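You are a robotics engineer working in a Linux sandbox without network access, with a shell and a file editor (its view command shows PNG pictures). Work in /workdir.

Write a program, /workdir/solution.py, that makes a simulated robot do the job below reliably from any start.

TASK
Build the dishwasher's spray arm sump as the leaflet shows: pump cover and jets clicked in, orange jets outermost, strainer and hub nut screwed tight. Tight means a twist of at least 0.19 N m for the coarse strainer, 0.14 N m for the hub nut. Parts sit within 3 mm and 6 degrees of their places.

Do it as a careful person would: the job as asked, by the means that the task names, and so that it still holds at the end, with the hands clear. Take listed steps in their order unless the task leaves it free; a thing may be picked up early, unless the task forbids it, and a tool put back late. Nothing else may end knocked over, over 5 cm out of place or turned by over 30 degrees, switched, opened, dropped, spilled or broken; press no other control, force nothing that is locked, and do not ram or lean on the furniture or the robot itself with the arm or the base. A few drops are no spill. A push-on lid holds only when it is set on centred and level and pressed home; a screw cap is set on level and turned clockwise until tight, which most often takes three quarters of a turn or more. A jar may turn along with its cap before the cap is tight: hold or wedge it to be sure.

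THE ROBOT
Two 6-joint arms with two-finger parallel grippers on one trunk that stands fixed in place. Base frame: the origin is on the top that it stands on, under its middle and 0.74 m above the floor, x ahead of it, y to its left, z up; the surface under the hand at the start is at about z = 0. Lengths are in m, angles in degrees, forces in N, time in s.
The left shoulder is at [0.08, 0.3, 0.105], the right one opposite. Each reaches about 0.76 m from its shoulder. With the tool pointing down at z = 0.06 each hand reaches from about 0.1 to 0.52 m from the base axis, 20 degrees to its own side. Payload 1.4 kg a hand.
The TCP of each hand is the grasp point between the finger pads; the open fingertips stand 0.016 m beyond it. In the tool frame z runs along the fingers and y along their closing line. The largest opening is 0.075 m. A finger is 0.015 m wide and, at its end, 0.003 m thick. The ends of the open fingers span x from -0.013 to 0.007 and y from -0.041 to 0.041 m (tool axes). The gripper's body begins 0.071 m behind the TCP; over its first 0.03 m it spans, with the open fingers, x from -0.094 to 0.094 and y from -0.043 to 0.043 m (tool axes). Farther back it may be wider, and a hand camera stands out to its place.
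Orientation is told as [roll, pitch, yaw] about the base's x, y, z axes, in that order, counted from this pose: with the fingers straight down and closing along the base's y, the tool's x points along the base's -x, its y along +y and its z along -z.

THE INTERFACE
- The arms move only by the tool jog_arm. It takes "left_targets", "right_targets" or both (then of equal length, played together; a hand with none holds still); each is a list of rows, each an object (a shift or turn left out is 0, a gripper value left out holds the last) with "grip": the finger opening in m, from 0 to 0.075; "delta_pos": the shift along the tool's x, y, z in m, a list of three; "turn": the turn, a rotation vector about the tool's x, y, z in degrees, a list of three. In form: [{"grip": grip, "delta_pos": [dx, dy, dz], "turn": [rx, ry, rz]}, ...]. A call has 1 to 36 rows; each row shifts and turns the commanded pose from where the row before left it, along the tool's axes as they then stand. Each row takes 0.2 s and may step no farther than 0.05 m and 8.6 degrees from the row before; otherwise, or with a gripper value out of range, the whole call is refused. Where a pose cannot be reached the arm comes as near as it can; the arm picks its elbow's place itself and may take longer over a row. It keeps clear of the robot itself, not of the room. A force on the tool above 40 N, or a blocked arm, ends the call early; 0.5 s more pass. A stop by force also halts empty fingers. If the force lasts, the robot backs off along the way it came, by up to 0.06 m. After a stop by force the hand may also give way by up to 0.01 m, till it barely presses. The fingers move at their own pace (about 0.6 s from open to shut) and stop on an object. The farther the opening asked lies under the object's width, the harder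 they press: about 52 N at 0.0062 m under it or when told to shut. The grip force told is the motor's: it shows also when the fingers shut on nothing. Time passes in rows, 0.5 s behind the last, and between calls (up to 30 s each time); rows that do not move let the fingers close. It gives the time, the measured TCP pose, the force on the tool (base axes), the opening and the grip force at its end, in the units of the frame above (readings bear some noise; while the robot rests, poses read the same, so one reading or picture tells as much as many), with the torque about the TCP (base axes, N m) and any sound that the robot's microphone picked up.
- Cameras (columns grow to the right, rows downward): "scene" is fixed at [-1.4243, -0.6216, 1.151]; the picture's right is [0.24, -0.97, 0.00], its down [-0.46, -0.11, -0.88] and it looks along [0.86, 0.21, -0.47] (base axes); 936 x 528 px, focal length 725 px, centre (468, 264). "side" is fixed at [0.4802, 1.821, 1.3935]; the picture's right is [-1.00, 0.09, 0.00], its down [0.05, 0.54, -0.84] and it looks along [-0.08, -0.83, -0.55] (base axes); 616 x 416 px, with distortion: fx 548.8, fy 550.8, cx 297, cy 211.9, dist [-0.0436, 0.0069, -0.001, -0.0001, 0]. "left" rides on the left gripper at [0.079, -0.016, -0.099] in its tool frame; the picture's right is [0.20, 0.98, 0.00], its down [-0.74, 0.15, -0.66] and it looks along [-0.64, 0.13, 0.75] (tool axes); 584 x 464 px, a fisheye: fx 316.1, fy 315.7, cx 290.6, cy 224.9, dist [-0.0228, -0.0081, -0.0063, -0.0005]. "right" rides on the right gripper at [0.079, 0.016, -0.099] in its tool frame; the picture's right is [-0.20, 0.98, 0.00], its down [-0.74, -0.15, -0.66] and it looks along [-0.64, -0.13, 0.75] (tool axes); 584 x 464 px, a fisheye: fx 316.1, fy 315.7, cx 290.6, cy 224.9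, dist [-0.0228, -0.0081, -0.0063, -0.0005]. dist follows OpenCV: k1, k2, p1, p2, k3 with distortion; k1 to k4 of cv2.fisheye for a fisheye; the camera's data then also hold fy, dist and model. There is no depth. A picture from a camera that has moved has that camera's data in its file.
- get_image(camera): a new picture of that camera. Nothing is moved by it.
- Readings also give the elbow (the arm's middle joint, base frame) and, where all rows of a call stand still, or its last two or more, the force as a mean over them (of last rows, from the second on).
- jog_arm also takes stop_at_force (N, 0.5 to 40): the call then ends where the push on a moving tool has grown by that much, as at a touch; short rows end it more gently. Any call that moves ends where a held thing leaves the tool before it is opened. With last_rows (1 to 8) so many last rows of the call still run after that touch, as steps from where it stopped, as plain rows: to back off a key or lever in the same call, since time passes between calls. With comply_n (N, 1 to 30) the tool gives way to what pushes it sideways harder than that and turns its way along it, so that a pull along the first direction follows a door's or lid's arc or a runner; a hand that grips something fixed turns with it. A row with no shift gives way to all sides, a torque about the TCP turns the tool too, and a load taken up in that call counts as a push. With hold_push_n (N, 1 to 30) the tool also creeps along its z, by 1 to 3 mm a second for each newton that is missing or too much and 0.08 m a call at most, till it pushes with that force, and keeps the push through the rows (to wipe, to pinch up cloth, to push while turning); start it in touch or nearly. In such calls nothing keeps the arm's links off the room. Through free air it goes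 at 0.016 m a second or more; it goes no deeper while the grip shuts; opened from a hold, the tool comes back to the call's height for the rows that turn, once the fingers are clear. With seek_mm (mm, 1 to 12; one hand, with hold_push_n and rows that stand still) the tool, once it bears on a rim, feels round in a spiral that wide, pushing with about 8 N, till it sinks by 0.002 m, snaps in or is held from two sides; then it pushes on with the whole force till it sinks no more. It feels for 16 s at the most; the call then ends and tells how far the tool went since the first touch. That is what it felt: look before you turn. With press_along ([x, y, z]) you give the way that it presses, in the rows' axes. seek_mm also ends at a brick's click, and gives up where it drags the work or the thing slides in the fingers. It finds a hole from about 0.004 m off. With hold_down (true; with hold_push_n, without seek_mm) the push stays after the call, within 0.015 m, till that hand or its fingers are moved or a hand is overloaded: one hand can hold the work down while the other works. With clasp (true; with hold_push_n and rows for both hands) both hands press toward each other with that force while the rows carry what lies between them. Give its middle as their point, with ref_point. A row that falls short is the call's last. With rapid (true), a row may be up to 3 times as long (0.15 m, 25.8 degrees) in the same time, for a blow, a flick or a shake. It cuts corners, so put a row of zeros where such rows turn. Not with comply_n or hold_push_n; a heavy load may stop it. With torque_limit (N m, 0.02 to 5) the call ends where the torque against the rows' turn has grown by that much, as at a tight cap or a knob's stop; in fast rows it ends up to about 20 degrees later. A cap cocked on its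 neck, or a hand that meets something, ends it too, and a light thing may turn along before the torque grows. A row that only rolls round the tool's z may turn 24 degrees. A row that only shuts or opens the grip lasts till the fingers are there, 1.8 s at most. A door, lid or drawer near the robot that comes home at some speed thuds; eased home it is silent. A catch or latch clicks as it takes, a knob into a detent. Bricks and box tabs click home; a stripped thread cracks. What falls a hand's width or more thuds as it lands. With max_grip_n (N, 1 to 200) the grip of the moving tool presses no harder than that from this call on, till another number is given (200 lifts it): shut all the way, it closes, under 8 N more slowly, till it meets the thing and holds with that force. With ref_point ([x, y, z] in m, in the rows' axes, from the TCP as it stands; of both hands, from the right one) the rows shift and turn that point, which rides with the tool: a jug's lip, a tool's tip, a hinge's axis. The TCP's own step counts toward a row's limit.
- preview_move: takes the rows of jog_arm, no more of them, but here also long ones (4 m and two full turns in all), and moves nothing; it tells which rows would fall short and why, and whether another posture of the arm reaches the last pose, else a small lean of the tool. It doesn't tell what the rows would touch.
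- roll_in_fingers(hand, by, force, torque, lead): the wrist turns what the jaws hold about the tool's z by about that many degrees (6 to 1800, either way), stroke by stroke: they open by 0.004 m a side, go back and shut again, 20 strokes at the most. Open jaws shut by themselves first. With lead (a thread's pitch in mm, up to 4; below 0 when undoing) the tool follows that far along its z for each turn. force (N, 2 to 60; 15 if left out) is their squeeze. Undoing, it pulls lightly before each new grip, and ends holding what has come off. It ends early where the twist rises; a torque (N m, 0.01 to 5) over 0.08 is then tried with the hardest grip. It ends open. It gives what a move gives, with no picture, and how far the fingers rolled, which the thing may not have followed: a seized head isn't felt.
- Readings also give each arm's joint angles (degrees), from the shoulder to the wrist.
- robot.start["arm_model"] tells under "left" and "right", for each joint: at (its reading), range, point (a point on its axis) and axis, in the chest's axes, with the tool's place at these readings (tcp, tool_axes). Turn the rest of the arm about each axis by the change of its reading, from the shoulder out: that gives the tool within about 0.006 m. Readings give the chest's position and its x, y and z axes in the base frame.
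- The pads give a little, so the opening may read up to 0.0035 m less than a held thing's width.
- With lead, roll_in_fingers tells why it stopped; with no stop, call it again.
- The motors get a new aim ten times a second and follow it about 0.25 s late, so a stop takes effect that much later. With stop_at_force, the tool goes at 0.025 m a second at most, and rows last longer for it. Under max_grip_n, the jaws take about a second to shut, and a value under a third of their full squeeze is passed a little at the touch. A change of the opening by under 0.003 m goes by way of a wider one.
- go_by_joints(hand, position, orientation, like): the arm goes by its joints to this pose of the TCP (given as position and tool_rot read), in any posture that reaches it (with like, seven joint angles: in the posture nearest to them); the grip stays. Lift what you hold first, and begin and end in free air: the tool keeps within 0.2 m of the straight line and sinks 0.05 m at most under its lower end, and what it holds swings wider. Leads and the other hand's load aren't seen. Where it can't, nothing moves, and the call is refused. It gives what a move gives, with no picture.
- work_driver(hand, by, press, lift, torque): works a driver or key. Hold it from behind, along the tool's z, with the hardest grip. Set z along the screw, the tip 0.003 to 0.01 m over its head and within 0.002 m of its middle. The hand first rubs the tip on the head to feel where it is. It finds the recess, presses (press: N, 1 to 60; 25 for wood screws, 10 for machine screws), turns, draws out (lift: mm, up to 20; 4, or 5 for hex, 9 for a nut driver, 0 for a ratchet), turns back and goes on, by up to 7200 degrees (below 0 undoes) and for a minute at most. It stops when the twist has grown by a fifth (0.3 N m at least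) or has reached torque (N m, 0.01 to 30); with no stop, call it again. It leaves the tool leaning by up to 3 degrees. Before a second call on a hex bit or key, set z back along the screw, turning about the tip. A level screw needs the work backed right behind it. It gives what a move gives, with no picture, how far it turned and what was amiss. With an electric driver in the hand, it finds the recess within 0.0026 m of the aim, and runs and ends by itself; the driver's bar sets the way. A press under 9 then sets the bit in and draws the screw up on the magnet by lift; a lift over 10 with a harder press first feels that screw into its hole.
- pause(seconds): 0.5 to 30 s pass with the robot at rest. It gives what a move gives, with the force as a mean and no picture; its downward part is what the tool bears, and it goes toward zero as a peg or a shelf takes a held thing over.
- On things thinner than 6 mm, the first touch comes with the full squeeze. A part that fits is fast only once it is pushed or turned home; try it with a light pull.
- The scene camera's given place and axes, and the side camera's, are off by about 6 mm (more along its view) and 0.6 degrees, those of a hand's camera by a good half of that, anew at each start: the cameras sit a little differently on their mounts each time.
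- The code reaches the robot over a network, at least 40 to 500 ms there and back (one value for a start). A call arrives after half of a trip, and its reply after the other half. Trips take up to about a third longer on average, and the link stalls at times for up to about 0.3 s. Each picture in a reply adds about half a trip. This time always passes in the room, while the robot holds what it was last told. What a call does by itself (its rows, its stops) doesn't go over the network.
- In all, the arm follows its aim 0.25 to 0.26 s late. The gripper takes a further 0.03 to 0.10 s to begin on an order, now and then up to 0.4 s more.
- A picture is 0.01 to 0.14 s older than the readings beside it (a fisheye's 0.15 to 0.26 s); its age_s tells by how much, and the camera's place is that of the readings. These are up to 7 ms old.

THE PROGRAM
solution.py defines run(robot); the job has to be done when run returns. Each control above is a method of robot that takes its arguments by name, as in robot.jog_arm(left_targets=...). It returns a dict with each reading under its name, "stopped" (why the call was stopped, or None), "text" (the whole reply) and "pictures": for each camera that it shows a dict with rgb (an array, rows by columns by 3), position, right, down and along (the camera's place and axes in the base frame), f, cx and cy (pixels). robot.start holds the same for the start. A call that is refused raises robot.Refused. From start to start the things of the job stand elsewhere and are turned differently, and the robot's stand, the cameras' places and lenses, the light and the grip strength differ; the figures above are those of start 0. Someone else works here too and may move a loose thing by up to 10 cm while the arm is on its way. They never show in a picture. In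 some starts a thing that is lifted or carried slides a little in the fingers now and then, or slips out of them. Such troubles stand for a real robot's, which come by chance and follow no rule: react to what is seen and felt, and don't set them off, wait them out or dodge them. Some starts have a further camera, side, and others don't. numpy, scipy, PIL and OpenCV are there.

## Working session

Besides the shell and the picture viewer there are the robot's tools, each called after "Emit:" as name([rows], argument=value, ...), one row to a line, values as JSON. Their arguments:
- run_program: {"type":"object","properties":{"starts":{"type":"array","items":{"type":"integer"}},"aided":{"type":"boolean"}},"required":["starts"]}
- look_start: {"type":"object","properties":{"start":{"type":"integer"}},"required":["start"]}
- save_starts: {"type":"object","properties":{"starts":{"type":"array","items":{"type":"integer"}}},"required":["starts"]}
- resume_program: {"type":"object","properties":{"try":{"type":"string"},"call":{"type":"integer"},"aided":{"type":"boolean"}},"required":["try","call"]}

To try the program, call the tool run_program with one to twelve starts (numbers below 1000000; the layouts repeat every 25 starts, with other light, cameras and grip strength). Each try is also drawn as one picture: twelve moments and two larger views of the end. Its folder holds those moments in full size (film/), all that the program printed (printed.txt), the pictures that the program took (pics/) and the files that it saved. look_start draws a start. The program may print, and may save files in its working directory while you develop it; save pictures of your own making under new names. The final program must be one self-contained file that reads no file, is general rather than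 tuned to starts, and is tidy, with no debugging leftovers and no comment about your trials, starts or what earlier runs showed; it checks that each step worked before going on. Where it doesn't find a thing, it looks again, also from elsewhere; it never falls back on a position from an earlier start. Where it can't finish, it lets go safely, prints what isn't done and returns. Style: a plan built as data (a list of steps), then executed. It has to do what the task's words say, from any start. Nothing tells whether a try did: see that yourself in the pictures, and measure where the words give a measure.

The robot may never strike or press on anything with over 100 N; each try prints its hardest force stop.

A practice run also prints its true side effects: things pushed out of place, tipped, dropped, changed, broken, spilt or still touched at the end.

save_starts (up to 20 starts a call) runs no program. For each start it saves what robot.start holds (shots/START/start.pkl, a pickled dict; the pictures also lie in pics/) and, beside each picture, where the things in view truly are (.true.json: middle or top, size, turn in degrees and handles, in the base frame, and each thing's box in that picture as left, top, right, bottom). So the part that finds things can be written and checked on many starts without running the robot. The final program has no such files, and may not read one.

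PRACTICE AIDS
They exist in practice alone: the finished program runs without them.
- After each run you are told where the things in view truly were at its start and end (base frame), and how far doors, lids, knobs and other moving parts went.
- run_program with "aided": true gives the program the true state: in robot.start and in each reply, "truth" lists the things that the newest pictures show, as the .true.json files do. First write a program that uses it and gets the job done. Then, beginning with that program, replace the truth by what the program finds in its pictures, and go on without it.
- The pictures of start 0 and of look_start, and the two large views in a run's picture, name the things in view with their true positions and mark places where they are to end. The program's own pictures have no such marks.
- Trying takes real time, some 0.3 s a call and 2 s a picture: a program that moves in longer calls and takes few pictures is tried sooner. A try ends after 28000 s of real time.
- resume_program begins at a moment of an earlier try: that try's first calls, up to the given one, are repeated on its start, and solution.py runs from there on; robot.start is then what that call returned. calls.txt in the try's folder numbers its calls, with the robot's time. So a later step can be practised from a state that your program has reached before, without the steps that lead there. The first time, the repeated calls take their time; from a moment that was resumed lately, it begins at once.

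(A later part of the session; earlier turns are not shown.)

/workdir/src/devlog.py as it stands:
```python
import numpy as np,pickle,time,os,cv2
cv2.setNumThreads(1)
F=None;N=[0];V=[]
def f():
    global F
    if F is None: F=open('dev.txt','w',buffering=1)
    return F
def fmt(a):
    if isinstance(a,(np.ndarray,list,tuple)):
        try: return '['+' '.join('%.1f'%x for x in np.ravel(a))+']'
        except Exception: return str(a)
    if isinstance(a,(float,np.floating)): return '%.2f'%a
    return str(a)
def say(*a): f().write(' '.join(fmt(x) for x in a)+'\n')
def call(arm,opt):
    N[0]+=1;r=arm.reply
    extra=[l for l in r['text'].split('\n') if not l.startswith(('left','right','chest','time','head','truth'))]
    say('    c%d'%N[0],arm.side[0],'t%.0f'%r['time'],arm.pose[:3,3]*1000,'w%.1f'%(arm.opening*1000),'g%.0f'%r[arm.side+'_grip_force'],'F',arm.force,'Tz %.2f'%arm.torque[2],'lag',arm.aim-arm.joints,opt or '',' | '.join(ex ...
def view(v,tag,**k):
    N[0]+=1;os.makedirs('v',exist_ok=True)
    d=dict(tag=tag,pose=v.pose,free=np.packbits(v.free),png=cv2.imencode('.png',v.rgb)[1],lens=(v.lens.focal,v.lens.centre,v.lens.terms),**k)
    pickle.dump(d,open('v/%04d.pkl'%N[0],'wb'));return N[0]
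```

```bash
cd /workdir && cat src/c_gripper.py src/d_matching.py src/e_chain.py
```

```text
from b_shapes import *  # DEV


# ---------------------------------------------------------------- the gripper, in the tool frame

OPEN, TIP = 0.075, 0.016
FINGER_BACK = [(5.35, 2.8, 16), (5.9, 7.3, -11.4), (6.1, 24.8, -53.5)]
FINGER_FRONT = [(5.35, 0, 16), (5.4, 3.25, -58)]
FINGER_FAR = [(-5.35, 0, 16), (-17.5, 0.1, 3), (-51.9, 2.3, -36)]
FINGER_PIECES = [
    [(5.4, 0, 16), (5.4, 2.8, 16), (-5.4, 0, 16), (-5.4, 2.8, 16), (5.9, 7.3, -11.4),
     (5.4, 1, -11.4), (-17.5, 0, 3), (-30, 1, -11.4), (-30, 7, -11.4)],
    [(5.9, 7.3, -11.4), (5.4, 1, -11.4), (-30, 1, -11.4), (-30, 7, -11.4), (6.1, 25, -53),
     (6, 25.5, -76), (5.4, 3, -76), (-74, 3.5, -60), (-74, 25, -62)],
]
PALM = [(x, y, z) for x in (-90, 9) for y in (-48, 48) for z in (-68, -104)]


def finger_points(points, side, opening):
    return (np.array(points, float) + Y * opening / MM / 2) * [1, side, 1]


def finger_shape(opening):
    shape = Shape()
    for side in (-1, 1):
        back, front, far = (finger_points(points, side, opening)
                            for points in (FINGER_BACK, FINGER_FRONT, FINGER_FAR))
        pad, slope = (0, -side, -0.06), (-1, 0, 0.7)
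        for start, end, face, other, step in (
                (back[0], back[1], X, (0, side, 0.15), 2), (back[1], back[2], X, (0, side, 0.46), 2),
                (front[0], front[1], X, pad, 2), (front[0], back[0], X, Z, 1),
                (front[0], far[0], pad, Z, 1.5), (far[0], far[1], pad, slope, 2),
                (far[1], far[2], pad, slope, 3)):
            shape.line(start, end, face, other, BLACK, None, step)
    return shape


def filled(corners, step):
    """Points, about a step apart, along all lines between the corners of a convex piece."""
    points = np.vstack([np.linspace(a, b, int(np.linalg.norm(b - a) / step) + 2)
                        for a, b in combinations(np.array(corners, float), 2)])
    return points[np.unique(np.rint(points / step), axis=0, return_index=True)[1]]


@lru_cache(None)
def gripper_pieces(opening_mm):
    """Points on the convex pieces of the gripper that its camera sees."""
    pieces = [(finger_points(piece, side, opening_mm * MM), step)
              for side in (-1, 1) for piece, step in zip(FINGER_PIECES, (4, 14))] + [(PALM, 20)]
    return [np.vstack([corners, filled(corners, step)]) * MM for corners, step in pieces]


@lru_cache(None)
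def hand_points(side, opening_mm):
    """Points all over a hand, with its wrist, its camera and the camera's bar."""
    camera = np.array([87, 17 if side == "right" else -17, -109])
    box = camera + 17 * unit(list(product((-1, 0, 1), repeat=3)))
    bar = np.linspace((-44, 0, -102), camera + 7 * Z, 14)
    wrist = [heading(angle) * 32 + (-44, 0, z) for angle in range(0, 360, 45) for z in (-125, -160, -195)]
    return np.vstack([*gripper_pieces(opening_mm), np.vstack([box, bar, wrist]) * MM])


def cover_up(view, pieces, margin=2):
    """Takes convex pieces, given as points in the base frame, out of what the view shows."""
    covered = np.zeros(view.free.shape, np.uint8)
    for points in pieces:
        hull = cv2.convexHull(np.rint(view.project(points)).astype(np.int32))
        cv2.fillConvexPoly(covered, hull, 1)
    view.free &= cv2.dilate(covered, np.ones((2 * margin + 1,) * 2, np.uint8)) == 0
from b_shapes import *  # DEV


# ---------------------------------------------------------------- pictures

class Lens:
    """The fisheye of a hand camera."""

    def __init__(self, picture):
        self.focal = np.array([picture["f"], picture.get("fy", picture["f"])])
        self.centre = np.array([picture["cx"], picture["cy"]])
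        self.terms = np.append(np.array(picture.get("dist", [0] * 4))[3::-1], 1)

    def project(self, points):
        off_axis = np.hypot(points[..., 0], points[..., 1]) + 1e-12
        angle = np.arctan2(off_axis, points[..., 2])
        bent = np.minimum(angle, 1.3)
        radius = angle * np.polyval(self.terms, bent * bent)
        return self.centre + self.focal * points[..., :2] * (radius / off_axis)[..., None]

    def rays(self, pixels):
        flat = (np.asarray(pixels, float) - self.centre) / self.focal
        radius = angle = np.hypot(flat[..., 0], flat[..., 1]) + 1e-12
        for _ in range(8):
            angle = radius / np.polyval(self.terms, angle * angle)
        sideways = flat * (np.sin(angle) / radius)[..., None]
        return np.concatenate([sideways, np.cos(angle)[..., None]], axis=-1)


def camera_pose(picture):
    axes = np.array([picture["right"], picture["down"], picture["along"]], float).T
    return frame(picture["position"], Rotation.from_matrix(axes).as_matrix())


def sample(image, pixels):
    return cv2.remap(image, pixels.astype(np.float32), None, cv2.INTER_LINEAR,
                     borderMode=cv2.BORDER_REPLICATE)


class View:
    """A picture, the pose of its camera, and the mask of the pixels that show the room."""

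    def __init__(self, picture):
        self.lens, self.pose = Lens(picture), camera_pose(picture)
        self.rgb = np.asarray(picture["rgb"])
        self.colour = cv2.GaussianBlur(self.rgb.astype(np.float32), (0, 0), 0.7)
        red, green, blue = np.log(self.colour + 10).transpose(2, 0, 1)
        self.tone = np.dstack([(red + green + blue) / 3, red - green, green - blue])
        rows, columns = np.indices(red.shape)
        off_centre = np.hypot(columns - self.lens.centre[0], rows - self.lens.centre[1])
        self.free = off_centre < self.lens.focal[0] * 0.96
        self.free[:3] = self.free[-3:] = self.free[:, :3] = self.free[:, -3:] = False

    @property
    def eye(self):
        return self.pose[:3, 3]

    def project(self, points):
        return self.lens.project(carry(inverse(self.pose), points))

    def rays(self, pixels):
        return self.lens.rays(pixels) @ self.pose[:3, :3].T

    def at_height(self, pixels, z):
        rays = self.rays(pixels)
        return self.eye + rays * ((z - self.eye[2]) / np.minimum(rays[..., 2:], -0.02))

    def shows(self, pixels):
        limits = np.array(self.free.shape[::-1]) - 1
        columns, rows = np.moveaxis(np.clip(np.rint(pixels), 0, limits).astype(int), -1, 0)
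        return self.free[rows, columns]

    def visible(self, shape, pose, others=()):
        """The shape's edges that this view shows, in the shape's frame."""
        eye = carry(inverse(pose), self.eye)
        edges = shape.edges(eye)
        points = carry(pose, edges.point)
        keep = self.shows(self.project(points))
        keep[keep] = ~shape.hides(edges.point[keep], eye)
        for other, other_pose in others:
            into = inverse(other_pose)
            keep[keep] = ~other.hides(carry(into, points[keep]), carry(into, self.eye), 0.0003)
        return Edges(*(column[keep] for column in edges))

    def trace(self, edges, pose):
        """Pixels of the edges and their outward normals in the picture."""
        pixels, ahead, outside = self.project(carry(pose, [
            edges.point, edges.point + 1e-4 * edges.tangent, edges.point + 1e-4 * edges.outward]))
        normals = unit((ahead - pixels)[:, ::-1] * [1, -1])
        return pixels, normals * np.sign(((outside - pixels) * normals).sum(1, keepdims=True))

    def find(self, pixels, normals, paint, reach):
        """For each edge point, how far out along its normal the edge shows, and how clearly."""
        steps = np.arange(-np.ceil(2 * reach) - 5, np.ceil(2 * reach) + 6) / 2
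        track = pixels[:, None] + steps[:, None] * normals[:, None]
        aside = normals[:, None, ::-1] * [1, -1]
        tone, colour = (sum(sample(image, track + k * aside) for k in (-1, 0, 1)) / 3
                        for image in (self.tone, self.colour))
        drop = contrast(tone[:, :-4] - tone[:, 4:], paint[:, None])
        peak = np.zeros(drop.shape, bool)
        peak[:, 1:-1] = (drop[:, 1:-1] >= drop[:, :-2]) & (drop[:, 1:-1] > drop[:, 2:])
        clarity = np.where(peak & (drop > 0.035), drop / (np.abs(drop) + 0.12), 0)
        best = (clarity * np.exp(-(steps[2:-2] / reach) ** 2)).argmax(1)
        index = np.arange(len(best))
        change = colour[:, :-4] - colour[:, 4:]
        slope = (change * unit(change[index, best])[:, None]).sum(2)
        near = np.clip(best[:, None] + np.arange(-2, 3), 1, slope.shape[1] - 2)
        top = near[index, slope[index[:, None], near].argmax(1)]
        before, middle, after = (slope[index, top + k] for k in (-1, 0, 1))
        fraction = np.clip((after - before) / np.maximum(4 * middle - 2 * (before + after), 1e-6),
                           -0.5, 0.5)
        return steps[top + 2] + fraction / 2, clarity[index, best]


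def contrast(change, paint):
    """How much a change of tone looks like stepping from the paint off its edge."""
    return np.where(paint.any(-1), (change * paint).sum(-1), 0.8 * np.abs(change).max(-1))


# ---------------------------------------------------------------- matching models with pictures

Match = namedtuple("Match", "pose support count spread")


def freedom(pivot, shift, turn, axes=np.eye(3)):
    """The ways in which a pose may be off, as twists of one standard deviation each."""
    shifts = np.broadcast_to(shift, 3)[:, None] * axes.T
    turns = np.radians(np.broadcast_to(turn, 3))[:, None] * axes.T
    return np.block([[shifts, np.zeros((3, 3))], [np.cross(pivot, turns), turns]])


def screw(twist):
    """The motion that a twist (shift at the origin, turn in radians) makes."""
    angle = np.linalg.norm(twist[3:]) + 1e-9
    cross = np.cross(np.eye(3), twist[3:] / angle)
    bend = (np.eye(3) + (1 - np.cos(angle)) / angle * cross
            + (1 - np.sin(angle) / angle) * cross @ cross)
    return frame(bend @ twist[:3], spin(np.degrees(twist[3:])))


def pixel_motion(view, points, ways):
    """How the pixels of these points move with each of the twists."""
    motion = ways[:, None, :3] + np.cross(ways[:, None, 3:], points)
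    return (view.project(points + 0.01 * motion) - view.project(points)) / 0.01


def refine(views, shape, pose, ways, others=(), reaches=(6, 4, 3, 2, 1.5, 1.5), start=None):
    """Draws a shape onto the edges that the views show, within the given ways."""
    amounts = np.zeros(len(ways)) if start is None else start.copy()
    found = total = 0
    for reach in reaches:
        now = screw(amounts @ ways) @ pose
        slopes, offsets, clarities = [np.zeros((0, len(ways)))], [[]], [[]]
        for view in views:
            edges = view.visible(shape, now, others)
            if len(edges.point):
                pixels, normals = view.trace(edges, now)
                offset, clarity = view.find(pixels, normals, edges.paint, reach)
                motion = pixel_motion(view, carry(now, edges.point), ways)
                slopes.append((motion * normals).sum(2).T)
                offsets.append(offset)
                clarities.append(clarity)
        slope, offset, clarity = map(np.concatenate, (slopes, offsets, clarities))
        step, left = np.zeros(len(ways)), offset
        for _ in range(4):
            weight = clarity / (1 + (left / (0.45 * reach)) ** 2) ** 2 / (0.6 * reach) ** 2
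            stiffness = slope.T @ (slope * weight[:, None]) + np.eye(len(ways))
            step = np.linalg.solve(stiffness, slope.T @ (weight * offset) - amounts)
            left = offset - slope @ step
        amounts += step
        found, total = (np.minimum(2 * clarity, 1) * np.exp(-left ** 2 / 2)).sum(), len(left)
    spread = np.linalg.cholesky(np.linalg.inv(stiffness)).T @ ways
    return Match(screw(amounts @ ways) @ pose, found / max(total, 1), found, spread)


def search(view, shape, pose, ways, others=(), keep=4):
    """Like refine, but for a first guess that may be many pixels off."""
    edges = view.visible(shape, pose, others)
    if len(edges.point) < 10:
        return Match(pose, 0, 0, ways)
    edges = Edges(*(column[::len(column) // 300 + 1] for column in edges))
    pixels, normals = view.trace(edges, pose)
    motion = pixel_motion(view, carry(pose, edges.point), ways)
    across = (motion * normals).sum(2)
    sizes, axes = np.linalg.eigh(across @ across.T / len(pixels))
    random = np.random.default_rng(0)
    amounts = np.zeros((1, len(ways)))
    for scatter, blur, count, survivors in ((99, 4, 1500, 30), (4, 2.5, 1200, 30), (2, 1.5, 900, 30)):
        widths = np.minimum(1.2, scatter / np.sqrt(np.maximum(sizes, 1e-9)))
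        noise = random.normal(size=(count, len(ways))) * widths @ axes.T
        amounts = np.vstack([amounts, amounts[np.arange(count) % len(amounts)] + noise])
        moved = pixels + np.tensordot(amounts, motion, 1)
        tone = cv2.GaussianBlur(view.tone, (0, 0), blur)
        change = sample(tone, moved - blur * normals) - sample(tone, moved + blur * normals)
        drop = contrast(change, edges.paint) * view.shows(moved)
        score = (drop / (np.abs(drop) + 0.15)).sum(1) - 0.5 * (amounts ** 2).sum(1)
        amounts = distinct(amounts[np.argsort(-score)[:300]], across, blur / 2, survivors)
    matches = [refine([view], shape, pose, ways, others, (4, 3, 2, 1.5, 1.5), start)
               for start in distinct(amounts, across, 3, keep)]
    return max(matches, key=lambda match: match.count)


def distinct(amounts, across, apart, count):
    """The first few guesses that differ from each other by more than so many pixels."""
    looks, chosen = amounts @ across, []
    while len(amounts) and len(chosen) < count:
        chosen.append(amounts[0])
        far = np.sqrt(((looks - looks[0]) ** 2).mean(1)) > apart
        amounts, looks = amounts[far], looks[far]
    return np.array(chosen)
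from d_matching import *  # DEV


# ---------------------------------------------------------------- kinematics

JOINTS = [0, 1, 3, 4, 5, 6]
FINGERS_DOWN = np.diag([-1.0, 1, -1])


def tool_reading(reply, side):
    turn = Rotation.from_euler("xyz", reply[side + "_tool_rot"], degrees=True)
    return frame(reply[side + "_position"], turn.as_matrix() @ FINGERS_DOWN)


class Chain:
    """An arm's six joints in degrees: facing, shoulder, elbow and the wrist's pitch, side, roll."""

    def __init__(self, model, chest):
        points = np.array(model["point"])[JOINTS] + chest
        axes = unit(np.array(model["axis"])[JOINTS])
        tool_axes = Rotation.from_matrix(np.array(model["tool_axes"]).T).as_matrix()
        tool = frame(np.add(model["tcp"], chest), tool_axes)
        points[4] = points[5] + axes[5] * ((points[4] - points[5]) @ axes[5])
        self.base, self.wrist = points[0] * [1, 1, 0], carry(inverse(tool), points[4])
        self.shoulder = np.array([np.hypot(*(points[1] - points[0])[:2]), points[1, 2]])
        self.links = np.linalg.norm(np.diff(points[1:5], axis=0), axis=1)
        self.home = self.solve(tool)
        sense = np.sign((self.posture(self.home)[2] * axes).sum(1))
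        travel = np.array(model["range"])[JOINTS].T - np.array(model["at"])[JOINTS]
        self.low, self.high = np.sort(self.home + sense * travel, axis=0)
        self.low[2] = max(self.low[2], 8)

    def posture(self, joints):
        """The tool's pose, and a point on each joint's axis with its direction."""
        facing, side, roll = joints[..., 0], joints[..., 4], joints[..., 5]
        slopes = np.cumsum(joints[..., 1:4], axis=-1)
        out, across = heading(facing), heading(facing + 90)
        point = self.base + out * self.shoulder[0] + Z * self.shoulder[1]
        points = [self.base + 0 * out, point]
        for length, slope in zip(self.links, np.radians(np.moveaxis(slopes, -1, 0))[..., None]):
            points.append(points[-1] + length * (out * np.sin(slope) + Z * np.cos(slope)))
        pitched = about(2, facing) @ about(1, slopes[..., 2] - 180)
        rotation = pitched @ about(0, side) @ about(2, roll) @ FINGERS_DOWN
        axes = [Z + 0 * out, across, across, across, pitched[..., 0], -rotation[..., 2]]
        pose = frame(points[-1] - rotation @ self.wrist, rotation)
        return pose, np.stack([*points, points[-1]], axis=-2), np.stack(axes, axis=-2)

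    def pose(self, joints):
        return self.posture(joints)[0]

    def solve(self, pose):
        """The joints for a pose, whatever their limits."""
        wrist = pose[..., :3, :3] @ self.wrist + pose[..., :3, 3] - self.base
        facing = bearing(wrist)
        turn = about(2, -facing) @ pose[..., :3, :3] @ FINGERS_DOWN
        pitch = np.arctan2(turn[..., 0, 2], turn[..., 2, 2])
        side = -np.arcsin(np.clip(turn[..., 1, 2], -1, 1))
        roll = np.arctan2(turn[..., 1, 0], turn[..., 1, 1])
        upper, fore, last = self.links
        out = np.hypot(wrist[..., 0], wrist[..., 1]) + last * np.sin(pitch) - self.shoulder[0]
        up = wrist[..., 2] + last * np.cos(pitch) - self.shoulder[1]
        cosine = (out ** 2 + up ** 2 - upper ** 2 - fore ** 2) / (2 * upper * fore)
        bend = np.arccos(np.clip(cosine, -1, 1))
        slope = np.arctan2(out, up) - np.arctan2(fore * np.sin(bend), upper + fore * np.cos(bend))
        rest = np.degrees([slope, bend, pitch + np.pi - slope - bend, side, roll])
        return np.stack([facing, *rest], axis=-1)

    def slack(self, pose):
        """How many degrees the joints for a pose stay within their limits."""
        joints = self.solve(pose)
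        return np.minimum(joints - self.low, self.high - joints).min(-1)
```

```bash
cd /workdir && cat src/g_parts.py src/h_room.py src/f_arm.py
```

```text
from b_shapes import *  # DEV


# ---------------------------------------------------------------- the sump and its parts

# The sump's frame has its origin on the table under the tub's middle, y along the board.
BOARD, RIM, FLOOR = 18, 75, 22
BOARD_LOW, BOARD_HIGH = (-207.8, -364.3), (91.2, 403.7)
PUMP, VALVE_SEAT, WELL, POST = (5.3, -68.3), (-39.7, -3.1), (-9.7, 74.3), (32.4, 0.1)
SHOULDER, STUD = 110.5, 144
HOLDERS = [(x, y) for x in (-165.9, -107.9) for y in (-195.3, -243.3, -291.3, -339.3)]


def tub_shape():
    shape = Shape().solid((-80, -125, BOARD), (80, 125, FLOOR)).solid((-88, -75, BOARD), (-80, 75, 26))
    outer, inner = rectangle(79.7, 124.9), rectangle(76.7, 121.9)
    for index, side in enumerate((-Y, X, Y, -X)):
        ends, trim = (index, (index + 1) % 4), 6 * np.cross(Z, side)
        for corners, z, faces, paint, crease in (
                (outer, RIM, (Z, side), GREY, LIGHT), (inner, RIM, (Z, -side), LIGHT, LIGHT),
                (outer, BOARD, (side, -Z), GREY, None)):
            start, end = (np.append(corners[i], z) for i in ends)
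            shape.line(start + trim, end - trim, *faces, paint, crease)
        wall = np.array([(*outer[ends[0]], BOARD), (*inner[ends[1]], RIM)])
        shape.solid(wall.min(0), wall.max(0))
    for at, z, radius, bore in ((PUMP, 36.1, 23.8, 20.3), (VALVE_SEAT, 43.1, 11.1, 6),
                                (WELL, 51.2, 33.25, 29.95)):
        shape.circle(radius, z, LIGHT, at).hole(bore, z, at).tube(radius, FLOOR, z, at, bore)
    shape.circle(1.7, 39.8, LIGHT, PUMP)
    return shape.lathe([(16, FLOOR), (16, SHOULDER), (8, SHOULDER), (8, STUD)], EITHER, POST, crease=LIGHT)


def board_shape():
    middle, half = np.add(BOARD_HIGH, BOARD_LOW) / 2, np.subtract(BOARD_HIGH, BOARD_LOW) / 2
    shape = Shape().prism(rectangle(*half, middle), 0, BOARD, EITHER, step=8, foot=False)
    for at in HOLDERS:
        shape.tube(10, BOARD, 26 if at == HOLDERS[3] else 30, at)
    return shape.solid((*BOARD_LOW, -10), (*BOARD_HIGH, BOARD))


# Each part's frame has its origin under its middle and z upward, as the part is to sit.

def valve_shape():
    return Shape().lathe([(3, 0), (5, 4), (5, 14.2), (9.65, 14.2), (9.65, 26.2), (8.2, 28.6)], RED)


def impeller_shape():
    shape = Shape().lathe([(17.25, 0), (17.25, 3.1)], GREEN).tube(11, 3, 10)
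    return shape.lathe([(7.4, 12), (7.4, 24)], GREEN).hole(3, 24).hole(3, 0, up=-1)


def cover_shape():
    shape = Shape().lathe([(27.8, 0), (27.8, 23), (26.4, 27.6)], WHITE, crease=LIGHT)
    return shape.hole(24.5, 0, up=-1)


def screen_shape():
    shape = Shape().prism(rectangle(119, 74), 0, 2, GREY, None, foot=False)
    shape.hole(30.4, 2, (-73.6, -10.2), GREY, GREY).hole(18, 2, (0, 31.4), GREY, GREY)
    shape.prism(rectangle(21, 4.2, (10, -31.3)), 2, 24, DARK, step=3, foot=False)
    for low, high in (((-119, -74), (-104, 74)), ((-104, -74), (-43, -41)), ((-104, 20), (-43, 74)),
                      ((-43, -74), (-18, 74)), ((-18, -74), (18, 13)), ((-18, 50), (18, 74)),
                      ((18, -74), (119, 74))):
        shape.solid((*low, 0), (*high, 2))
    return shape.solid((-11, -35.5, 2), (31, -27.1, 24))


def filter_shape():
    shape = Shape().lathe([(28.05, 0), (28.05, 62.2)], YELLOW, bore=25, crease=LIGHT)
    return shape.hole(24.95, 62.2).hole(24.95, 0, up=-1)


def strainer_shape():
    shape = Shape().lathe([(22.5, 0), (22.5, 39.7), (27.7, 39.7), (27.7, 43.3)], BLACK)
    shape.prism(rectangle(20.4, 5.6), 43.3, 60.3, BLACK, EITHER, step=2, foot=False)
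    return shape.solid((-20.4, -5.6, 43.3), (20.4, 5.6, 60.3))


def washer_shape():
    shape = Shape().lathe([(16.1, 0), (16.1, 3.7)], WHITE, bore=8.9, crease=LIGHT)
    return shape.hole(8.9, 3.7, paint=WHITE).hole(8.9, 0, paint=WHITE, up=-1)


def spray_arm_shape():
    half = [(150, 9.3), (144, 14.4), (4, 22.1), (-4, 22.1), (-144, 14.4), (-150, 9.3)]
    shape = Shape().prism(half + [(-x, -y) for x, y in half], 0, 16.2, WHITE, step=5).hole(8.9, 16.2)
    for side in (-1, 1):
        for x in JET_HOLES:
            shape.hole(5.4, 16.2, (side * x, 0))
        for near in range(0, 150, 25):
            width, ends = 21 - near / 19, sorted([side * near, side * (near + 25)])
            shape.solid((ends[0], -width, 0), (ends[1], width, 16.2))
    return shape


def nut_shape():
    return Shape().lathe([(16.1, 0), (16.1, 18.4), (14.1, 21.8)], BLACK).hole(8.5, 0, up=-1)


def jet_shape(paint):
    return Shape().lathe([(5, 0), (5, 8), (7.7, 8), (7.7, 18.4), (5.8, 22)], paint)


JET_HOLES = (52, 92, 132)
from c_gripper import *  # DEV


# ---------------------------------------------------------------- keeping clear

class Room:
    """A height map of all that stands on the table. What is clear here is clear straight up, too."""

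    CORNER, SIZE = np.array([-0.15, -0.85]), (1400, 900)
    MARGINS = np.array([0, 2, 4, 6, 9, 13, 20])

    def __init__(self, solids):
        top = np.zeros(self.SIZE, np.uint8)
        pieces = [carry(pose, piece) for shape, pose in solids for piece in shape.pieces()]
        for piece in sorted(pieces, key=lambda points: points[:, 2].max()):
            hull = cv2.convexHull(np.rint((piece[:, :2] - self.CORNER) / MM).astype(np.int32))
            cv2.fillConvexPoly(top, hull, int(np.clip(round(piece[:, 2].max() / MM), 0, 255)))
        self.levels = []
        for margin in range(self.MARGINS[-1] + 1):
            if margin in self.MARGINS:
                self.levels.append(top.ravel())
            top = cv2.dilate(top, cv2.getStructuringElement(margin % 2, (3, 3)))

    def cells(self, points):
        cell = np.clip(np.rint((points[..., :2] - self.CORNER) / MM), 0, np.flip(self.SIZE) - 1)
        return (cell[..., 1] * self.SIZE[1] + cell[..., 0]).astype(int)

    def height(self, points):
        return self.levels[0][self.cells(points)] * MM

    def clearance(self, poses, points):
        """For each pose, how many mm its points keep clear sideways, and half of that downward."""
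        points = carry(poses, points)
        cells, heights = self.cells(points), np.minimum(points[..., 2] / MM, 254)
        kept, left = np.full(len(poses), -1), np.arange(len(poses))
        for margin, level in zip(self.MARGINS, self.levels):
            left = left[(heights[left] >= level[cells[left]] + margin / 2).all(1)]
            kept[left] = margin
        return kept
from h_room import *  # DEV
from e_chain import *  # DEV
import devlog  # DEV


SLACK = 5


class Trouble(Exception):
    """A step has not worked."""


class Drift:
    """A Kalman filter for how far the hand truly lies from where its motors read it.

    The error is a twist, made up of the arm's mounting and, for each joint, an offset, a wave over
    its travel, a sag, its backlash and a remainder that is forgotten as the joint moves on.
    """

    MOUNTING = [0.008, 0.012, 0.003, *np.radians([0.4, 0.4, 1.5])]
    PER_JOINT = np.radians([1.2, 0.7, 0.7, 0.5, 0.1, 0.22])

    def __init__(self, chain, joints):
        self.chain, self.joints, self.play = chain, joints, np.zeros(6)
        spread = np.append(self.MOUNTING, np.repeat(self.PER_JOINT, 6))
        self.state, self.covariance = np.zeros(len(spread)), np.diag(spread ** 2)
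        self.state[-12:-6] = np.radians([-0.12, 0, 0, -0.08, -0.12, -0.08])

    def effects(self, joints, play):
        pose, points, axes = self.chain.posture(joints)
        twists = np.hstack([np.cross(points, axes), axes]).T
        lever = np.cross(points[4] - points, -Z)
        angles = np.radians(joints)
        terms = (1, np.sin(angles), np.cos(angles), (lever * axes).sum(1) / 0.3, play, 1)
        return np.hstack([np.eye(6)] + [twists * term for term in terms])

    def error(self, joints, play=None):
        return screw(self.effects(joints, self.play if play is None else play) @ self.state)

    def ways(self):
        effects = self.effects(self.joints, self.play)
        floor = freedom(self.chain.pose(self.joints)[:3, 3], 0.0007, 0.15)
        return np.linalg.cholesky(effects @ self.covariance @ effects.T + floor.T @ floor).T

    def moved(self, joints):
        change, self.joints = joints - self.joints, joints
        self.play = np.clip(self.play + change / 0.15, -1, 1)
        kept = np.ones(len(self.state))
        kept[-6:] = np.exp(-(np.abs(change) + 0.3 * np.abs(change).max() + 0.2) / 20)
        self.state *= kept
        self.covariance *= np.outer(kept, kept)
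        self.covariance += np.diag(1 - kept ** 2) * self.PER_JOINT[-1] ** 2

    def observe(self, error, ways):
        turn = np.radians(spin_of(error))
        twist = np.append(error[:3, 3] - np.cross(turn, error[:3, 3]) / 2, turn)
        effects = self.effects(self.joints, self.play)
        spread = effects @ self.covariance @ effects.T + ways.T @ ways
        gain = np.linalg.solve(spread, effects @ self.covariance).T
        self.state += gain @ (twist - effects @ self.state)
        self.covariance -= gain @ spread @ gain.T
        self.covariance = (self.covariance + self.covariance.T) / 2


class Arm:
    """Moves one arm to true poses, making up for its joints' friction and its readings' error."""

    ROW_SHIFT, ROW_TURN, ROWS = 0.048, 8.4, 36

    def __init__(self, robot, side):
        self.robot, self.side = robot, side
        self.chain = Chain(robot.start["arm_model"][side], robot.start["chest position"])
        self.drift = Drift(self.chain, self.chain.home)
        self.read(robot.start)
        self.lost_aim()
        self.friction = np.array([0.45, 1.0, 0.9, 0.9, 0.7, 1.0])
        self.given_mount = inverse(self.chain.pose(self.joints)) @ camera_pose(robot.start["pictures"][side])
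        self.mount = self.given_mount

    # -- what the arm knows about itself

    def read(self, reply):
        self.note(tool_reading(reply, self.side))
        self.opening = reply[self.side + "_gripper_width"]
        self.force = np.array(reply.get(self.side + "_mean force", reply[self.side + "_contact_force"]))
        self.torque = np.array(reply[self.side + "_wrist_torque"])
        self.reply = reply

    def note(self, read_pose):
        self.joints = self.chain.solve(read_pose)
        self.drift.moved(self.joints)
        self.reckon()

    def reckon(self):
        self.pose = self.drift.error(self.joints) @ self.chain.pose(self.joints)

    def correct(self, true_pose, ways):
        self.drift.observe(true_pose @ inverse(self.chain.pose(self.joints)), ways)
        self.reckon()

    def solve(self, goal):
        """The joint readings at which the hand truly is at the goal."""
        joints = self.chain.solve(goal)
        for _ in range(3):
            joints = self.chain.solve(inverse(self.drift.error(joints)) @ goal)
        return joints

    def points(self, opening=None):
        return hand_points(self.side, round((self.opening if opening is None else opening) / MM))

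    def picture(self):
        """A new view in the tool's frame, with the gripper masked."""
        view = View(self.robot.get_image(camera=self.side)["pictures"][self.side])
        self.note(view.pose @ inverse(self.given_mount))
        view.pose = self.mount
        cover_up(view, gripper_pieces(round(self.opening / MM)))
        return view

    def find_mount(self, picture):
        """Finds how the camera sits on the hand, from the fingers' outline."""
        view = View(picture)
        view.pose = self.given_mount
        match = search(view, finger_shape(self.opening), np.eye(4), freedom(view.eye, 0.004, 0.3))
        if match.support > 0.55:
            self.mount = inverse(match.pose) @ self.given_mount
        return match.support > 0.55

    # -- moving

    def send(self, aims, grip=None, rest=0, **options):
        """Commands a run of joint aims, at least one row for each. Tells if nothing stopped it."""
        rows, pose = [], self.chain.pose(self.aim)
        for aim in aims:
            start, end = pose, self.chain.pose(aim)
            distance, angle = gap(start, end)
            count = int(max(distance / self.ROW_SHIFT, angle / self.ROW_TURN)) + 1
            for index in range(count):
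                before, pose = pose, between(start, end, (index + 1) / count)
                step = inverse(before) @ pose
                rows.append({"delta_pos": step[:3, 3].tolist(), "turn": spin_of(step).tolist()})
            self.aim = aim
        rows += [{} for _ in range(rest)]
        if grip is not None:
            rows[0]["grip"] = float(np.clip(grip, 0, OPEN))
        for first in range(0, len(rows), self.ROWS):
            targets = {self.side + "_targets": rows[first:first + self.ROWS]}
            self.read(self.robot.jog_arm(**targets, **options))
            devlog.call(self, options)  # DEV
            if self.reply["stopped"]:
                self.lost_aim()
                return False
        return True

    def lost_aim(self):
        """After the robot has moved by itself, the command is best taken to be the reading."""
        self.aim, self.way = self.joints.copy(), np.zeros(6)

    def follow(self, poses, grip=None, rest=1, free=True, **options):
        """Leads the hand through poses, each joint pulled ahead by as much as its friction takes."""
        aims, last, before = [], self.joints, self.way
        anchor, aim = self.joints, self.aim
        for pose in poses:
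            joints = np.clip(self.solve(pose), self.chain.low + 1.5, self.chain.high - 1.5)
            moving = np.abs(joints - anchor) > 0.06
            self.way = np.where(moving, np.sign(joints - anchor), self.way)
            anchor = np.where(moving, joints, anchor)
            aim = np.where(moving, joints + self.way * self.friction, aim)
            aims.append(aim)
        if not self.send(aims, grip, rest, **options):
            return False
        if free:
            short = joints - self.joints
            slid = (np.abs(self.joints - last) > 0.3) & (np.abs(short) < 2.5)
            turned = slid & (self.way * before < 0) & (np.abs(joints - last) < 10)
            self.friction = np.clip(self.friction + 0.15 * short * self.way * turned, 0.2, 1.5)
            self.aim = np.where(slid, self.joints + self.way * self.friction, self.aim)
        return True

    def move(self, goal, step=0.02, **options):
        return self.follow(straight(self.pose, goal, step), **options)

    def grip(self, opening, force=200):
        self.send([], opening, rest=1, max_grip_n=force)

    def ladder(self, pose):
        """Poses a centimetre apart straight above this one, leaning outward where they must."""
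        tip, across = carry(pose, Z * TIP), heading(self.chain.solve(pose)[0] + 90)
        leaning = np.array([turn_about(tip, -across * lean) @ pose for lean in range(0, 70, 2)])
        rungs, wanted = [pose], min(SLACK, self.chain.slack(pose))
        for rise in np.arange(0.01, 0.3 - tip[2], 0.01):
            leaning = leaning[np.argmax(self.chain.slack(shifted(leaning, Z * rise)) >= wanted):]
            if self.chain.slack(shifted(leaning[0], Z * rise)) < wanted:
                break
            rungs.append(shifted(leaning[0], Z * rise))
        return np.array(rungs)

    def sweep(self, start, end, step, turn):
        """The poses after the start when all joints go evenly to the end."""
        first, last = self.chain.solve(start), self.chain.solve(end)
        poses = self.chain.pose(np.linspace(first, last, 9))
        distance, angle = np.max([gap(*pair) for pair in zip(poses, poses[1:])], axis=0) * 8
        return self.chain.pose(np.linspace(first, last, int(max(distance / step, angle / turn)) + 2)[1:])

    def route(self, goal, room, points):
        """The lowest way up, across and down to the goal that keeps the points clear, or None."""
        ladders = [self.ladder(self.pose), self.ladder(goal)]
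        tips = [carry(ladder, Z[None] * TIP)[:, 0, 2] for ladder in ladders]
        for wanted, height in product((20, 13, 6), np.arange(0, 0.31, 0.01)):
            up, down = (ladder[:np.searchsorted(tip, height) + 1] for ladder, tip in zip(ladders, tips))
            if room.clearance(np.array([up[-1], down[-1]]), points).min() < wanted:
                continue
            if room.clearance(self.sweep(up[-1], down[-1], 0.012, 3), points).min() >= wanted:
                return [*up[:0:-3][::-1], *self.sweep(up[-1], down[-1], 0.04, 7), *down[:-1:3][::-1]]
        return None


def straight(start, goal, step):
    distance, angle = gap(start, goal)
    count = int(max(distance / step, angle / 6)) + 1
    return [between(start, goal, (index + 1) / count) for index in range(count)]
```

```bash
cd /workdir && for f in dev/t1.py dev/t2.py dev/t3.py dev/sv.py dev/fit.py dev/fake.py dev/mont.py dev/py src/devlog.py; do echo "#### $f"; cat $f; done
```

```text
#### dev/t1.py
import sys;sys.path.insert(0,'/workdir/src')
from f_arm import *
from g_parts import *
from devlog import say
JIG=frame((.4309,-.1597,0))
def scene():
    m=[(tub_shape(),JIG),(board_shape(),JIG)]
    m+=[(jet_shape(ORANGE if y==-.403 else BLUE),frame((x,y,.022))) for x in(.265,.323) for y in(-.355,-.403,-.451)]
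    return Group(m)
SC=scene()
def look(a,tag='',others=()):
    v=a.picture();w=a.drift.ways()*1.5;before=a.pose
    m=search(v,SC,np.eye(4),w,others,keep=2)
    ok=m.support>.35 and m.count>60
    if ok: a.drift.observe(inverse(m.pose)@before@inverse(a.chain.pose(a.joints)),m.spread)
    v.pose=a.pose@a.mount
    n=devlog.view(v,tag,tool=a.pose,opening=a.opening,truth=a.reply.get('truth'))
    say('look',n,tag,m.support,m.count,'moved',(a.pose-before)[:3,3]*1000,spin_of(a.pose@inverse(before)),'resid',(inverse(m.pose)@before-a.pose)[:3,3]*1000)
    return v
def grasp(p,yaw,lean=0): return pointing_down(p,yaw)@frame((0,0,0),spin(Y*-lean))@frame((0,0,-TIP))
def jgo(a,G,**k):
    q,miss=a.solve(G)
    if miss>.001: say('MISS',miss*1000,G[:3,3])
    n=int(max(np.abs(q-a.joints).max()/6,gap(a.pose,G)[0]/.035))+1
    a.glide([a.joints+(q-a.joints)*(i+1)/n for i in range(n)],**k)
def truth(a,name):
    r=a.robot.get_image(camera=a.side);devlog.N[0]+=1
    say('TRUTH',[(t['name'],t['centre'],t['tilt'],t['yaw']) for t in r['truth'] if name in t['name']] if isinstance(r['truth'],list) else r['truth'])
def cycle(a,name,p,yaw1,q,yaw2,w,force,hover,depth,lean=0):
    p=np.array(p)*MM;q=np.array(q)*MM;say('=====',name);tip=Z*TIP
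    G=grasp(p,yaw1,lean)
    jgo(a,grasp([*p[:2],.13],yaw1,lean),grip=w,max_grip_n=200);look(a,name+' above')
    a.move(shifted(G,Z*.03));look(a,name+' near')
    a.move(shifted(G,Z*.012),.005);a.settle(shifted(G,Z*.012),tip);look(a,name+' pre')
    a.move(G,.004);a.settle(G,tip);look(a,name+' at');a.grip(0,force);look(a,name+' gripped');say('err',(carry(a.pose,tip)-p)*1000)
    a.move(shifted(G,Z*.02),.005,free=False);look(a,name+' lifted')
    a.move(grasp([*p[:2],.135],yaw1,lean));look(a,name+' up')
    G=grasp(q,yaw2,lean)
    jgo(a,grasp([.33,-.25,.14],yaw2,lean));look(a,name+' via')
    jgo(a,grasp([*q[:2],.12],yaw2,lean));look(a,name+' over')
    H=shifted(G,Z*hover*MM)
    a.move(shifted(H,Z*.012));look(a,name+' h1')
    for i in range(2): a.move(H,.004);ok=a.settle(H,tip,.0004);look(a,name+' h2');say(ok,'err',(carry(a.pose,tip)-carry(H,tip))*1000)
    a.settle(H,tip,.0004)
    for dz in np.arange(hover-4,-depth,-4.):
        a.glide(a.line(shifted(G,Z*dz*MM),.002),free=False);say('dz',dz,(carry(a.pose,tip)-q)*1000)
    look(a,name+' down');truth(a,name)
    a.move(shifted(a.pose,Z*.001),free=False)
    a.grip(a.opening+.008);look(a,name+' open')
    a.move(shifted(a.pose,Z*.03),.006);look(a,name+' left');truth(a,name)
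    a.move(grasp([*q[:2],.13],yaw2,lean));look(a,name+' left2')
    jgo(a,grasp([.33,-.25,.14],yaw2,lean))
def run(robot):
    a=Arm(robot,'right');say(a.find_mount(robot.start['pictures']['right']),a.mount[:3,3]*1000)
    a.move(pointing_down([.19,-.6,.15],0,[0,-5,0]))
    jgo(a,pointing_down([.28,-.42,.15]));look(a)
    jgo(a,pointing_down([.34,-.25,.15]));look(a)
    cycle(a,'valve',(323,-500,41),-40,(391.2,-162.8,44),90,.036,15,26,10)
    cycle(a,'impeller',(432,-427,34),0,(436.2,-228,40),-60,.03,15,24,10)
    jgo(a,grasp([.25,-.25,.13],0))
    cycle(a,'cover',(188,-217,12),90,(436.2,-228,36),-90,.075,25,28,28)
#### dev/t2.py
import sys;sys.path.insert(0,'/workdir/src')
from f_arm import *
from g_parts import *
from devlog import say
def robot_solids(arms):
    s=Shape().tube(60,0,400)
    for a in arms: s.tube(57,0,145,a.chain.base[:2]/MM)
    return s
def vantages(arm,target,room,distance):
    ray=arm.mount[:3,:3]@unit([0,-.3,1]);facing=bearing(target-arm.chain.base)
    tilt,yaw,lean=np.array(list(product(range(-10,41,10),range(-105,106,15),range(-30,31,10)))).T
    R=about(2,facing)@about(1,-tilt)@about(2,yaw)@FINGERS_DOWN@about(1,-lean)
    poses=frame(target-R@(arm.mount[:3,3]+distance*ray),R)
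    ok=arm.chain.slack(poses)>SLACK
    poses=poses[ok];poses=poses[room.clearance(poses,arm.points())>=13]
    steep=np.degrees(np.arccos(-(poses[:,:3,:3]@ray)[:,2]))
    return poses,steep
if __name__=='__main__':
    from fit import *
    class Rb: start=pickle.load(open('/workdir/shots/9/start.pkl','rb'))
    a=Arm(Rb,'right');room=Room([(robot_solids([a]),np.eye(4)),(Shape().solid((120,-850,0),(750,550,150)).solid((540,-850,0),(750,550,400)),np.eye(4))])
    print(len(a.points()))
    for t in product((.2,.3,.43),(-.55,-.35,-.12)):
      for d in(.28,.35):
        P,st=vantages(a,np.array([*t,.02]),room,d)
        if len(P): i=st.argmin();print(t,d,len(P),st[i].round(),a.chain.solve(P[i]),P[i][:3,3]*1000)
#### dev/t3.py
from t2 import *
def run(robot):
    arms={s:Arm(robot,s) for s in('left','right')}
    for s,sg,facings in(('right',1,(-80,-58,-36,-14,8,30)),('left',-1,(0,-25))):
        a=arms[s];say(s,a.find_mount(robot.start['pictures'][s]))
        lad=a.ladder(a.pose);path=list(lad[3::3]);last=path[-1]
        for f in facings:
            G=a.chain.pose(np.array([f,-5,78,90,sg*25,-sg*85.]))
            a.follow(path+list(a.sweep(last,G,.04,7)));path=[];last=G
            v=a.picture();v.pose=a.pose@a.mount;devlog.view(v,s,tool=a.pose,opening=a.opening,mount=a.mount,joints=a.joints)
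#### dev/sv.py
from fit import *
from g_parts import *
J=frame((.4309,-.1597,0))
SC=Group([(tub_shape(),J),(board_shape(),J)]+[(jet_shape(ORANGE if y==-.403 else BLUE),frame((x,y,.022))) for x in(.265,.323) for y in(-.355,-.403,-.451)])
def allv(r): return [lv(r,int(d[-8:-4])) for d in sorted(glob.glob(r+'/v/*.pkl'))]
def located(n):
    V=allv('/workdir/runs/009_start%d'%n)
    for v in V:
        m=search(v,SC,np.eye(4),freedom(v.eye,.007,2.),keep=3);v.pose=inverse(m.pose)@v.pose;v.m=m
    return V
def wire(v,P,s=1.5,im=None):
    if im is None: im=draw(v,[],s)
    for a,b in P:
        u=(v.project(np.linspace(a,b,20)*MM)+.5)*s-.5;cv2.polylines(im,[np.rint(u*16).astype(np.int32)],False,(255,255,0),1,cv2.LINE_AA,4)
    return im
def tri(*obs):
    A=np.zeros((3,3));b=np.zeros(3)
    for v,u in obs:
        d=v.rays(np.array(u,float));M=np.eye(3)-np.outer(d,d);A+=M;b+=M@v.eye
    return np.linalg.solve(A,b)*1000
#### dev/fit.py
"""offline: fit model sizes and per-view poses to pictures"""
import sys;sys.path.insert(0,'/workdir/src')
from ld import *
from d_matching import *
def vis_mask(view,shape,pose,others=()):
    eye=carry(inverse(pose),view.eye);e=shape.edges(eye);pts=carry(pose,e.point)
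    keep=view.shows(view.project(pts))&~shape.hides(e.point,eye)
    for o,op in others: keep&=~o.hides(carry(inverse(op),pts),carry(inverse(op),view.eye),.0003)
    return e,keep,eye
def bundle(build,P,free,items,reaches=(4,3,2,2,1.5,1.5),sig=3.,verbose=True):
    """items: dict(view,pose,ways,arg[,others,group]); poses of a group share their amounts"""
    P=dict(P);P0=dict(P);n=len(free);off={};N=n
    for i,it in enumerate(items):
        g=it.setdefault('group',('own',i))
        if g not in off: off[g]=N;N+=len(it['ways'])
    am=np.zeros(N)
    for reach in reaches:
        cache={};Js=[];os_=[];cs=[]
        for it in items:
            a=it.get('arg');o=off[it['group']];k=len(it['ways'])
            if a not in cache: cache[a]=[build(P,a)]+[build({**P,f:P[f]+1e-3},a) for f in free]
            sh=cache[a];now=screw(am[o:o+k]@it['ways'])@it['pose'];v=it['view'];it['now']=now
            e,keep,eye=vis_mask(v,sh[0],now,it.get('others',()))
            it['n']=keep.sum()
            if not keep.any(): continue
            ek=Edges(*(c[keep] for c in e));px,nr=v.trace(ek,now);of,cl=v.find(px,nr,ek.paint,reach)
            J=np.zeros((len(px),N));J[:,o:o+k]=(pixel_motion(v,carry(now,ek.point),it['ways'])*nr).sum(2).T
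            for j in range(n):
                e2=sh[1+j].edges(eye)
                if len(e2.point)==len(e.point): J[:,j]=((v.project(carry(now,e2.point[keep]))-px)*nr).sum(1)/1e-3*sig
            Js.append(J);os_.append(of);cs.append(cl);it['sup']=(np.minimum(2*cl,1)*np.exp(-of**2/2)).mean()
        J,of,cl=map(np.concatenate,(Js,os_,cs));left=of
        for _ in range(4):
            w=cl/(1+(left/(.45*reach))**2)**2/(.6*reach)**2
            H=J.T@(J*w[:,None])+np.eye(N);st=np.linalg.solve(H,J.T@(w*of)-am);left=of-J@st
        am+=st
        for j,f in enumerate(free): P[f]=P0[f]+am[j]*sig
    sd=np.sqrt(np.diag(np.linalg.inv(H)))
    for it in items:
        o=off[it['group']];it['am']=am[o:o+len(it['ways'])];it['now']=screw(it['am']@it['ways'])@it['pose']
    if verbose: print(' '.join('%s=%.2f(%.2f)'%(f,P[f],sd[j]*sig) for j,f in enumerate(free)));print('support',np.round([it.get('sup',0) for it in items],2).tolist()[:70])
    return P
def draw(view,things,s=2,box=None,gamma=1,others=(),mask=False):
    im=view.rgb[...,::-1].copy()
    if gamma!=1: im=(255*(im/255.)**gamma).astype(np.uint8)
    if mask: im[~view.free]=im[~view.free]//2+np.array([60,0,60],np.uint8)
    im=cv2.resize(im,None,fx=s,fy=s,interpolation=cv2.INTER_CUBIC)
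    for shape,pose in things:
        e=view.visible(shape,pose,others)
        if not len(e.point): continue
        px,nr=view.trace(e,pose);of,cl=view.find(px,nr,e.paint,1.5)
        for p,o,c in zip(px,of,cl):
            cv2.circle(im,tuple(int(round(((q+.5)*s-.5)*16)) for q in p),18,(0,255,0) if c>.2 and abs(o)<1 else (0,0,255),-1,cv2.LINE_AA,4)
    if box is not None:
        x0,y0,x1,y1=[int(max(0,b)*s) for b in box];im=im[y0:y1,x0:x1]
    return np.ascontiguousarray(im)
DOWN=np.diag([-1.,1,-1])
def tool(r,h): return frame(r[h+'_position'],Rotation.from_euler('xyz',r[h+'_tool_rot'],degrees=True).as_matrix()@DOWN)
from c_gripper import *
def mount_of(pic,r,h):
    v=View(pic);v.pose=inverse(tool(r,h))@v.pose
    m=search(v,finger_shape(r[h+'_gripper_width']),np.eye(4),freedom(v.eye,.004,.3))
    return inverse(m.pose)@v.pose
def views(n,start):
    st,S=shots(n);s0=pickle.load(open(f'/workdir/shots/{start}/start.pkl','rb'))
    M={h:mount_of(s0['pictures'][h],s0,h) for h in('left','right')}
    for s in S:
        h=s['h']
        if h not in M: continue
        v=View(s['pic']);s['tool']=tool(s['r'],h);v.pose=s['tool']@M[h];s['mount']=M[h]
        cover_up(v,[carry(s['tool'],p) for p in gripper_pieces(s['r'][h+'_gripper_width'])]);s['view']=v
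    return S
def lv(n,i):
    d=pickle.load(open((run(n) if isinstance(n,int) else n)+'/v/%04d.pkl'%i,'rb'));f,c,t=d['lens']
    v=View(dict(rgb=cv2.imdecode(d['png'],1),f=f[0],fy=f[1],cx=c[0],cy=c[1],dist=t[:4][::-1],position=[0,0,0],right=X,down=Y,along=Z))
    v.pose=d['pose'];v.free=np.unpackbits(d['free'])[:v.free.size].reshape(v.free.shape)>0;v.d=d;return v
def crop(v,p,r=60,s=3,things=(),gamma=1):
    u=v.project(np.array(p)) if len(p)==3 else np.array(p);u=np.clip(u,r,[584-r,464-r])
    return draw(v,things,s,(u[0]-r,u[1]-r,u[0]+r,u[1]+r),gamma)
#### dev/fake.py
"""kinematic stand-in, only to catch crashes before a real run"""
from fit import *
from e_chain import *
class Fake:
    class Refused(Exception): pass
    def __init__(s,n):
        s.start=pickle.load(open(f'/workdir/shots/{n}/start.pkl','rb'));s.T={h:tool_reading(s.start,h) for h in('left','right')}
        s.M={h:inverse(s.T[h])@camera_pose(s.start['pictures'][h]) for h in s.T};s.w=dict(left=.075,right=.075);s.t=0
    def reply(s):
        r=dict(stopped=None,text='',time=s.t)
        for h,T in s.T.items():
            r.update({h+'_position':T[:3,3],h+'_tool_rot':Rotation.from_matrix(T[:3,:3]@FINGERS_DOWN).as_euler('xyz',degrees=True),h+'_gripper_width':s.w[h],h+'_grip_force':0,h+'_contact_force':[0,0,0],h+'_wrist_torque':[0,0,0]})
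        return r
    def jog_arm(s,**k):
        for h in s.T:
            rows=k.get(h+'_targets',[]);assert len(rows)<=36
            for r in rows:
                d,t=r.get('delta_pos',[0,0,0]),r.get('turn',[0,0,0]);assert np.linalg.norm(d)<=.05 and np.linalg.norm(t)<=8.6,r
                s.T[h]=s.T[h]@frame(d,spin(t));s.w[h]=r.get('grip',s.w[h]);s.t+=.2
        s.t+=.5;return s.reply()
    def get_image(s,camera):
        p=dict(s.start['pictures'][camera]);C=s.T[camera]@s.M[camera];p.update(position=C[:3,3],right=C[:3,0],down=C[:3,1],along=C[:3,2]);return dict(pictures={camera:p})
#### dev/mont.py
import cv2,numpy as np,sys
def mont(ims,n=3,s=1.0,out='/tmp/a.png',labels=None):
    ims=[cv2.imread(i) if isinstance(i,str) else i for i in ims]
    ims=[cv2.resize(i,None,fx=s,fy=s,interpolation=cv2.INTER_AREA if s<1 else cv2.INTER_CUBIC) if s!=1 else i.copy() for i in ims]
    h=max(i.shape[0] for i in ims);w=max(i.shape[1] for i in ims)
    m=(len(ims)+n-1)//n;C=np.zeros((m*h,n*w,3),np.uint8)
    for k,i in enumerate(ims):
        if labels: cv2.putText(i,str(labels[k]),(4,16),0,0.5,(0,255,255),1)
        C[k//n*h:k//n*h+i.shape[0],k%n*w:k%n*w+i.shape[1]]=i
    cv2.imwrite(out,C)
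if __name__=='__main__':
    mont(sys.argv[3:],int(sys.argv[1]),float(sys.argv[2]),labels=[a.split('/')[-1] for a in sys.argv[3:]])
#### dev/py
#!/bin/bash
cd /workdir/dev; PYTHONPATH=$PYTHONPATH:/workdir/dev:/workdir/src exec python "$@"
#### src/devlog.py
import numpy as np,pickle,time,os,cv2
cv2.setNumThreads(1)
F=None;N=[0];V=[]
def f():
    global F
    if F is None: F=open('dev.txt','w',buffering=1)
    return F
def fmt(a):
    if isinstance(a,(np.ndarray,list,tuple)):
        try: return '['+' '.join('%.1f'%x for x in np.ravel(a))+']'
        except Exception: return str(a)
    if isinstance(a,(float,np.floating)): return '%.2f'%a
    return str(a)
def say(*a): f().write(' '.join(fmt(x) for x in a)+'\n')
def call(arm,opt):
    N[0]+=1;r=arm.reply
    extra=[l for l in r['text'].split('\n') if not l.startswith(('left','right','chest','time','head','truth'))]
    say('    c%d'%N[0],arm.side[0],'t%.0f'%r['time'],arm.pose[:3,3]*1000,'w%.1f'%(arm.opening*1000),'g%.0f'%r[arm.side+'_grip_force'],'F',arm.force,'Tz %.2f'%arm.torque[2],'lag',arm.aim-arm.joints,opt or '',' | '.join(extra)[:300])
def view(v,tag,**k):
    N[0]+=1;os.makedirs('v',exist_ok=True)
    d=dict(tag=tag,pose=v.pose,free=np.packbits(v.free),png=cv2.imencode('.png',v.rgb)[1],lens=(v.lens.focal,v.lens.centre,v.lens.terms),**k)
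    pickle.dump(d,open('v/%04d.pkl'%N[0],'wb'));return N[0]
```

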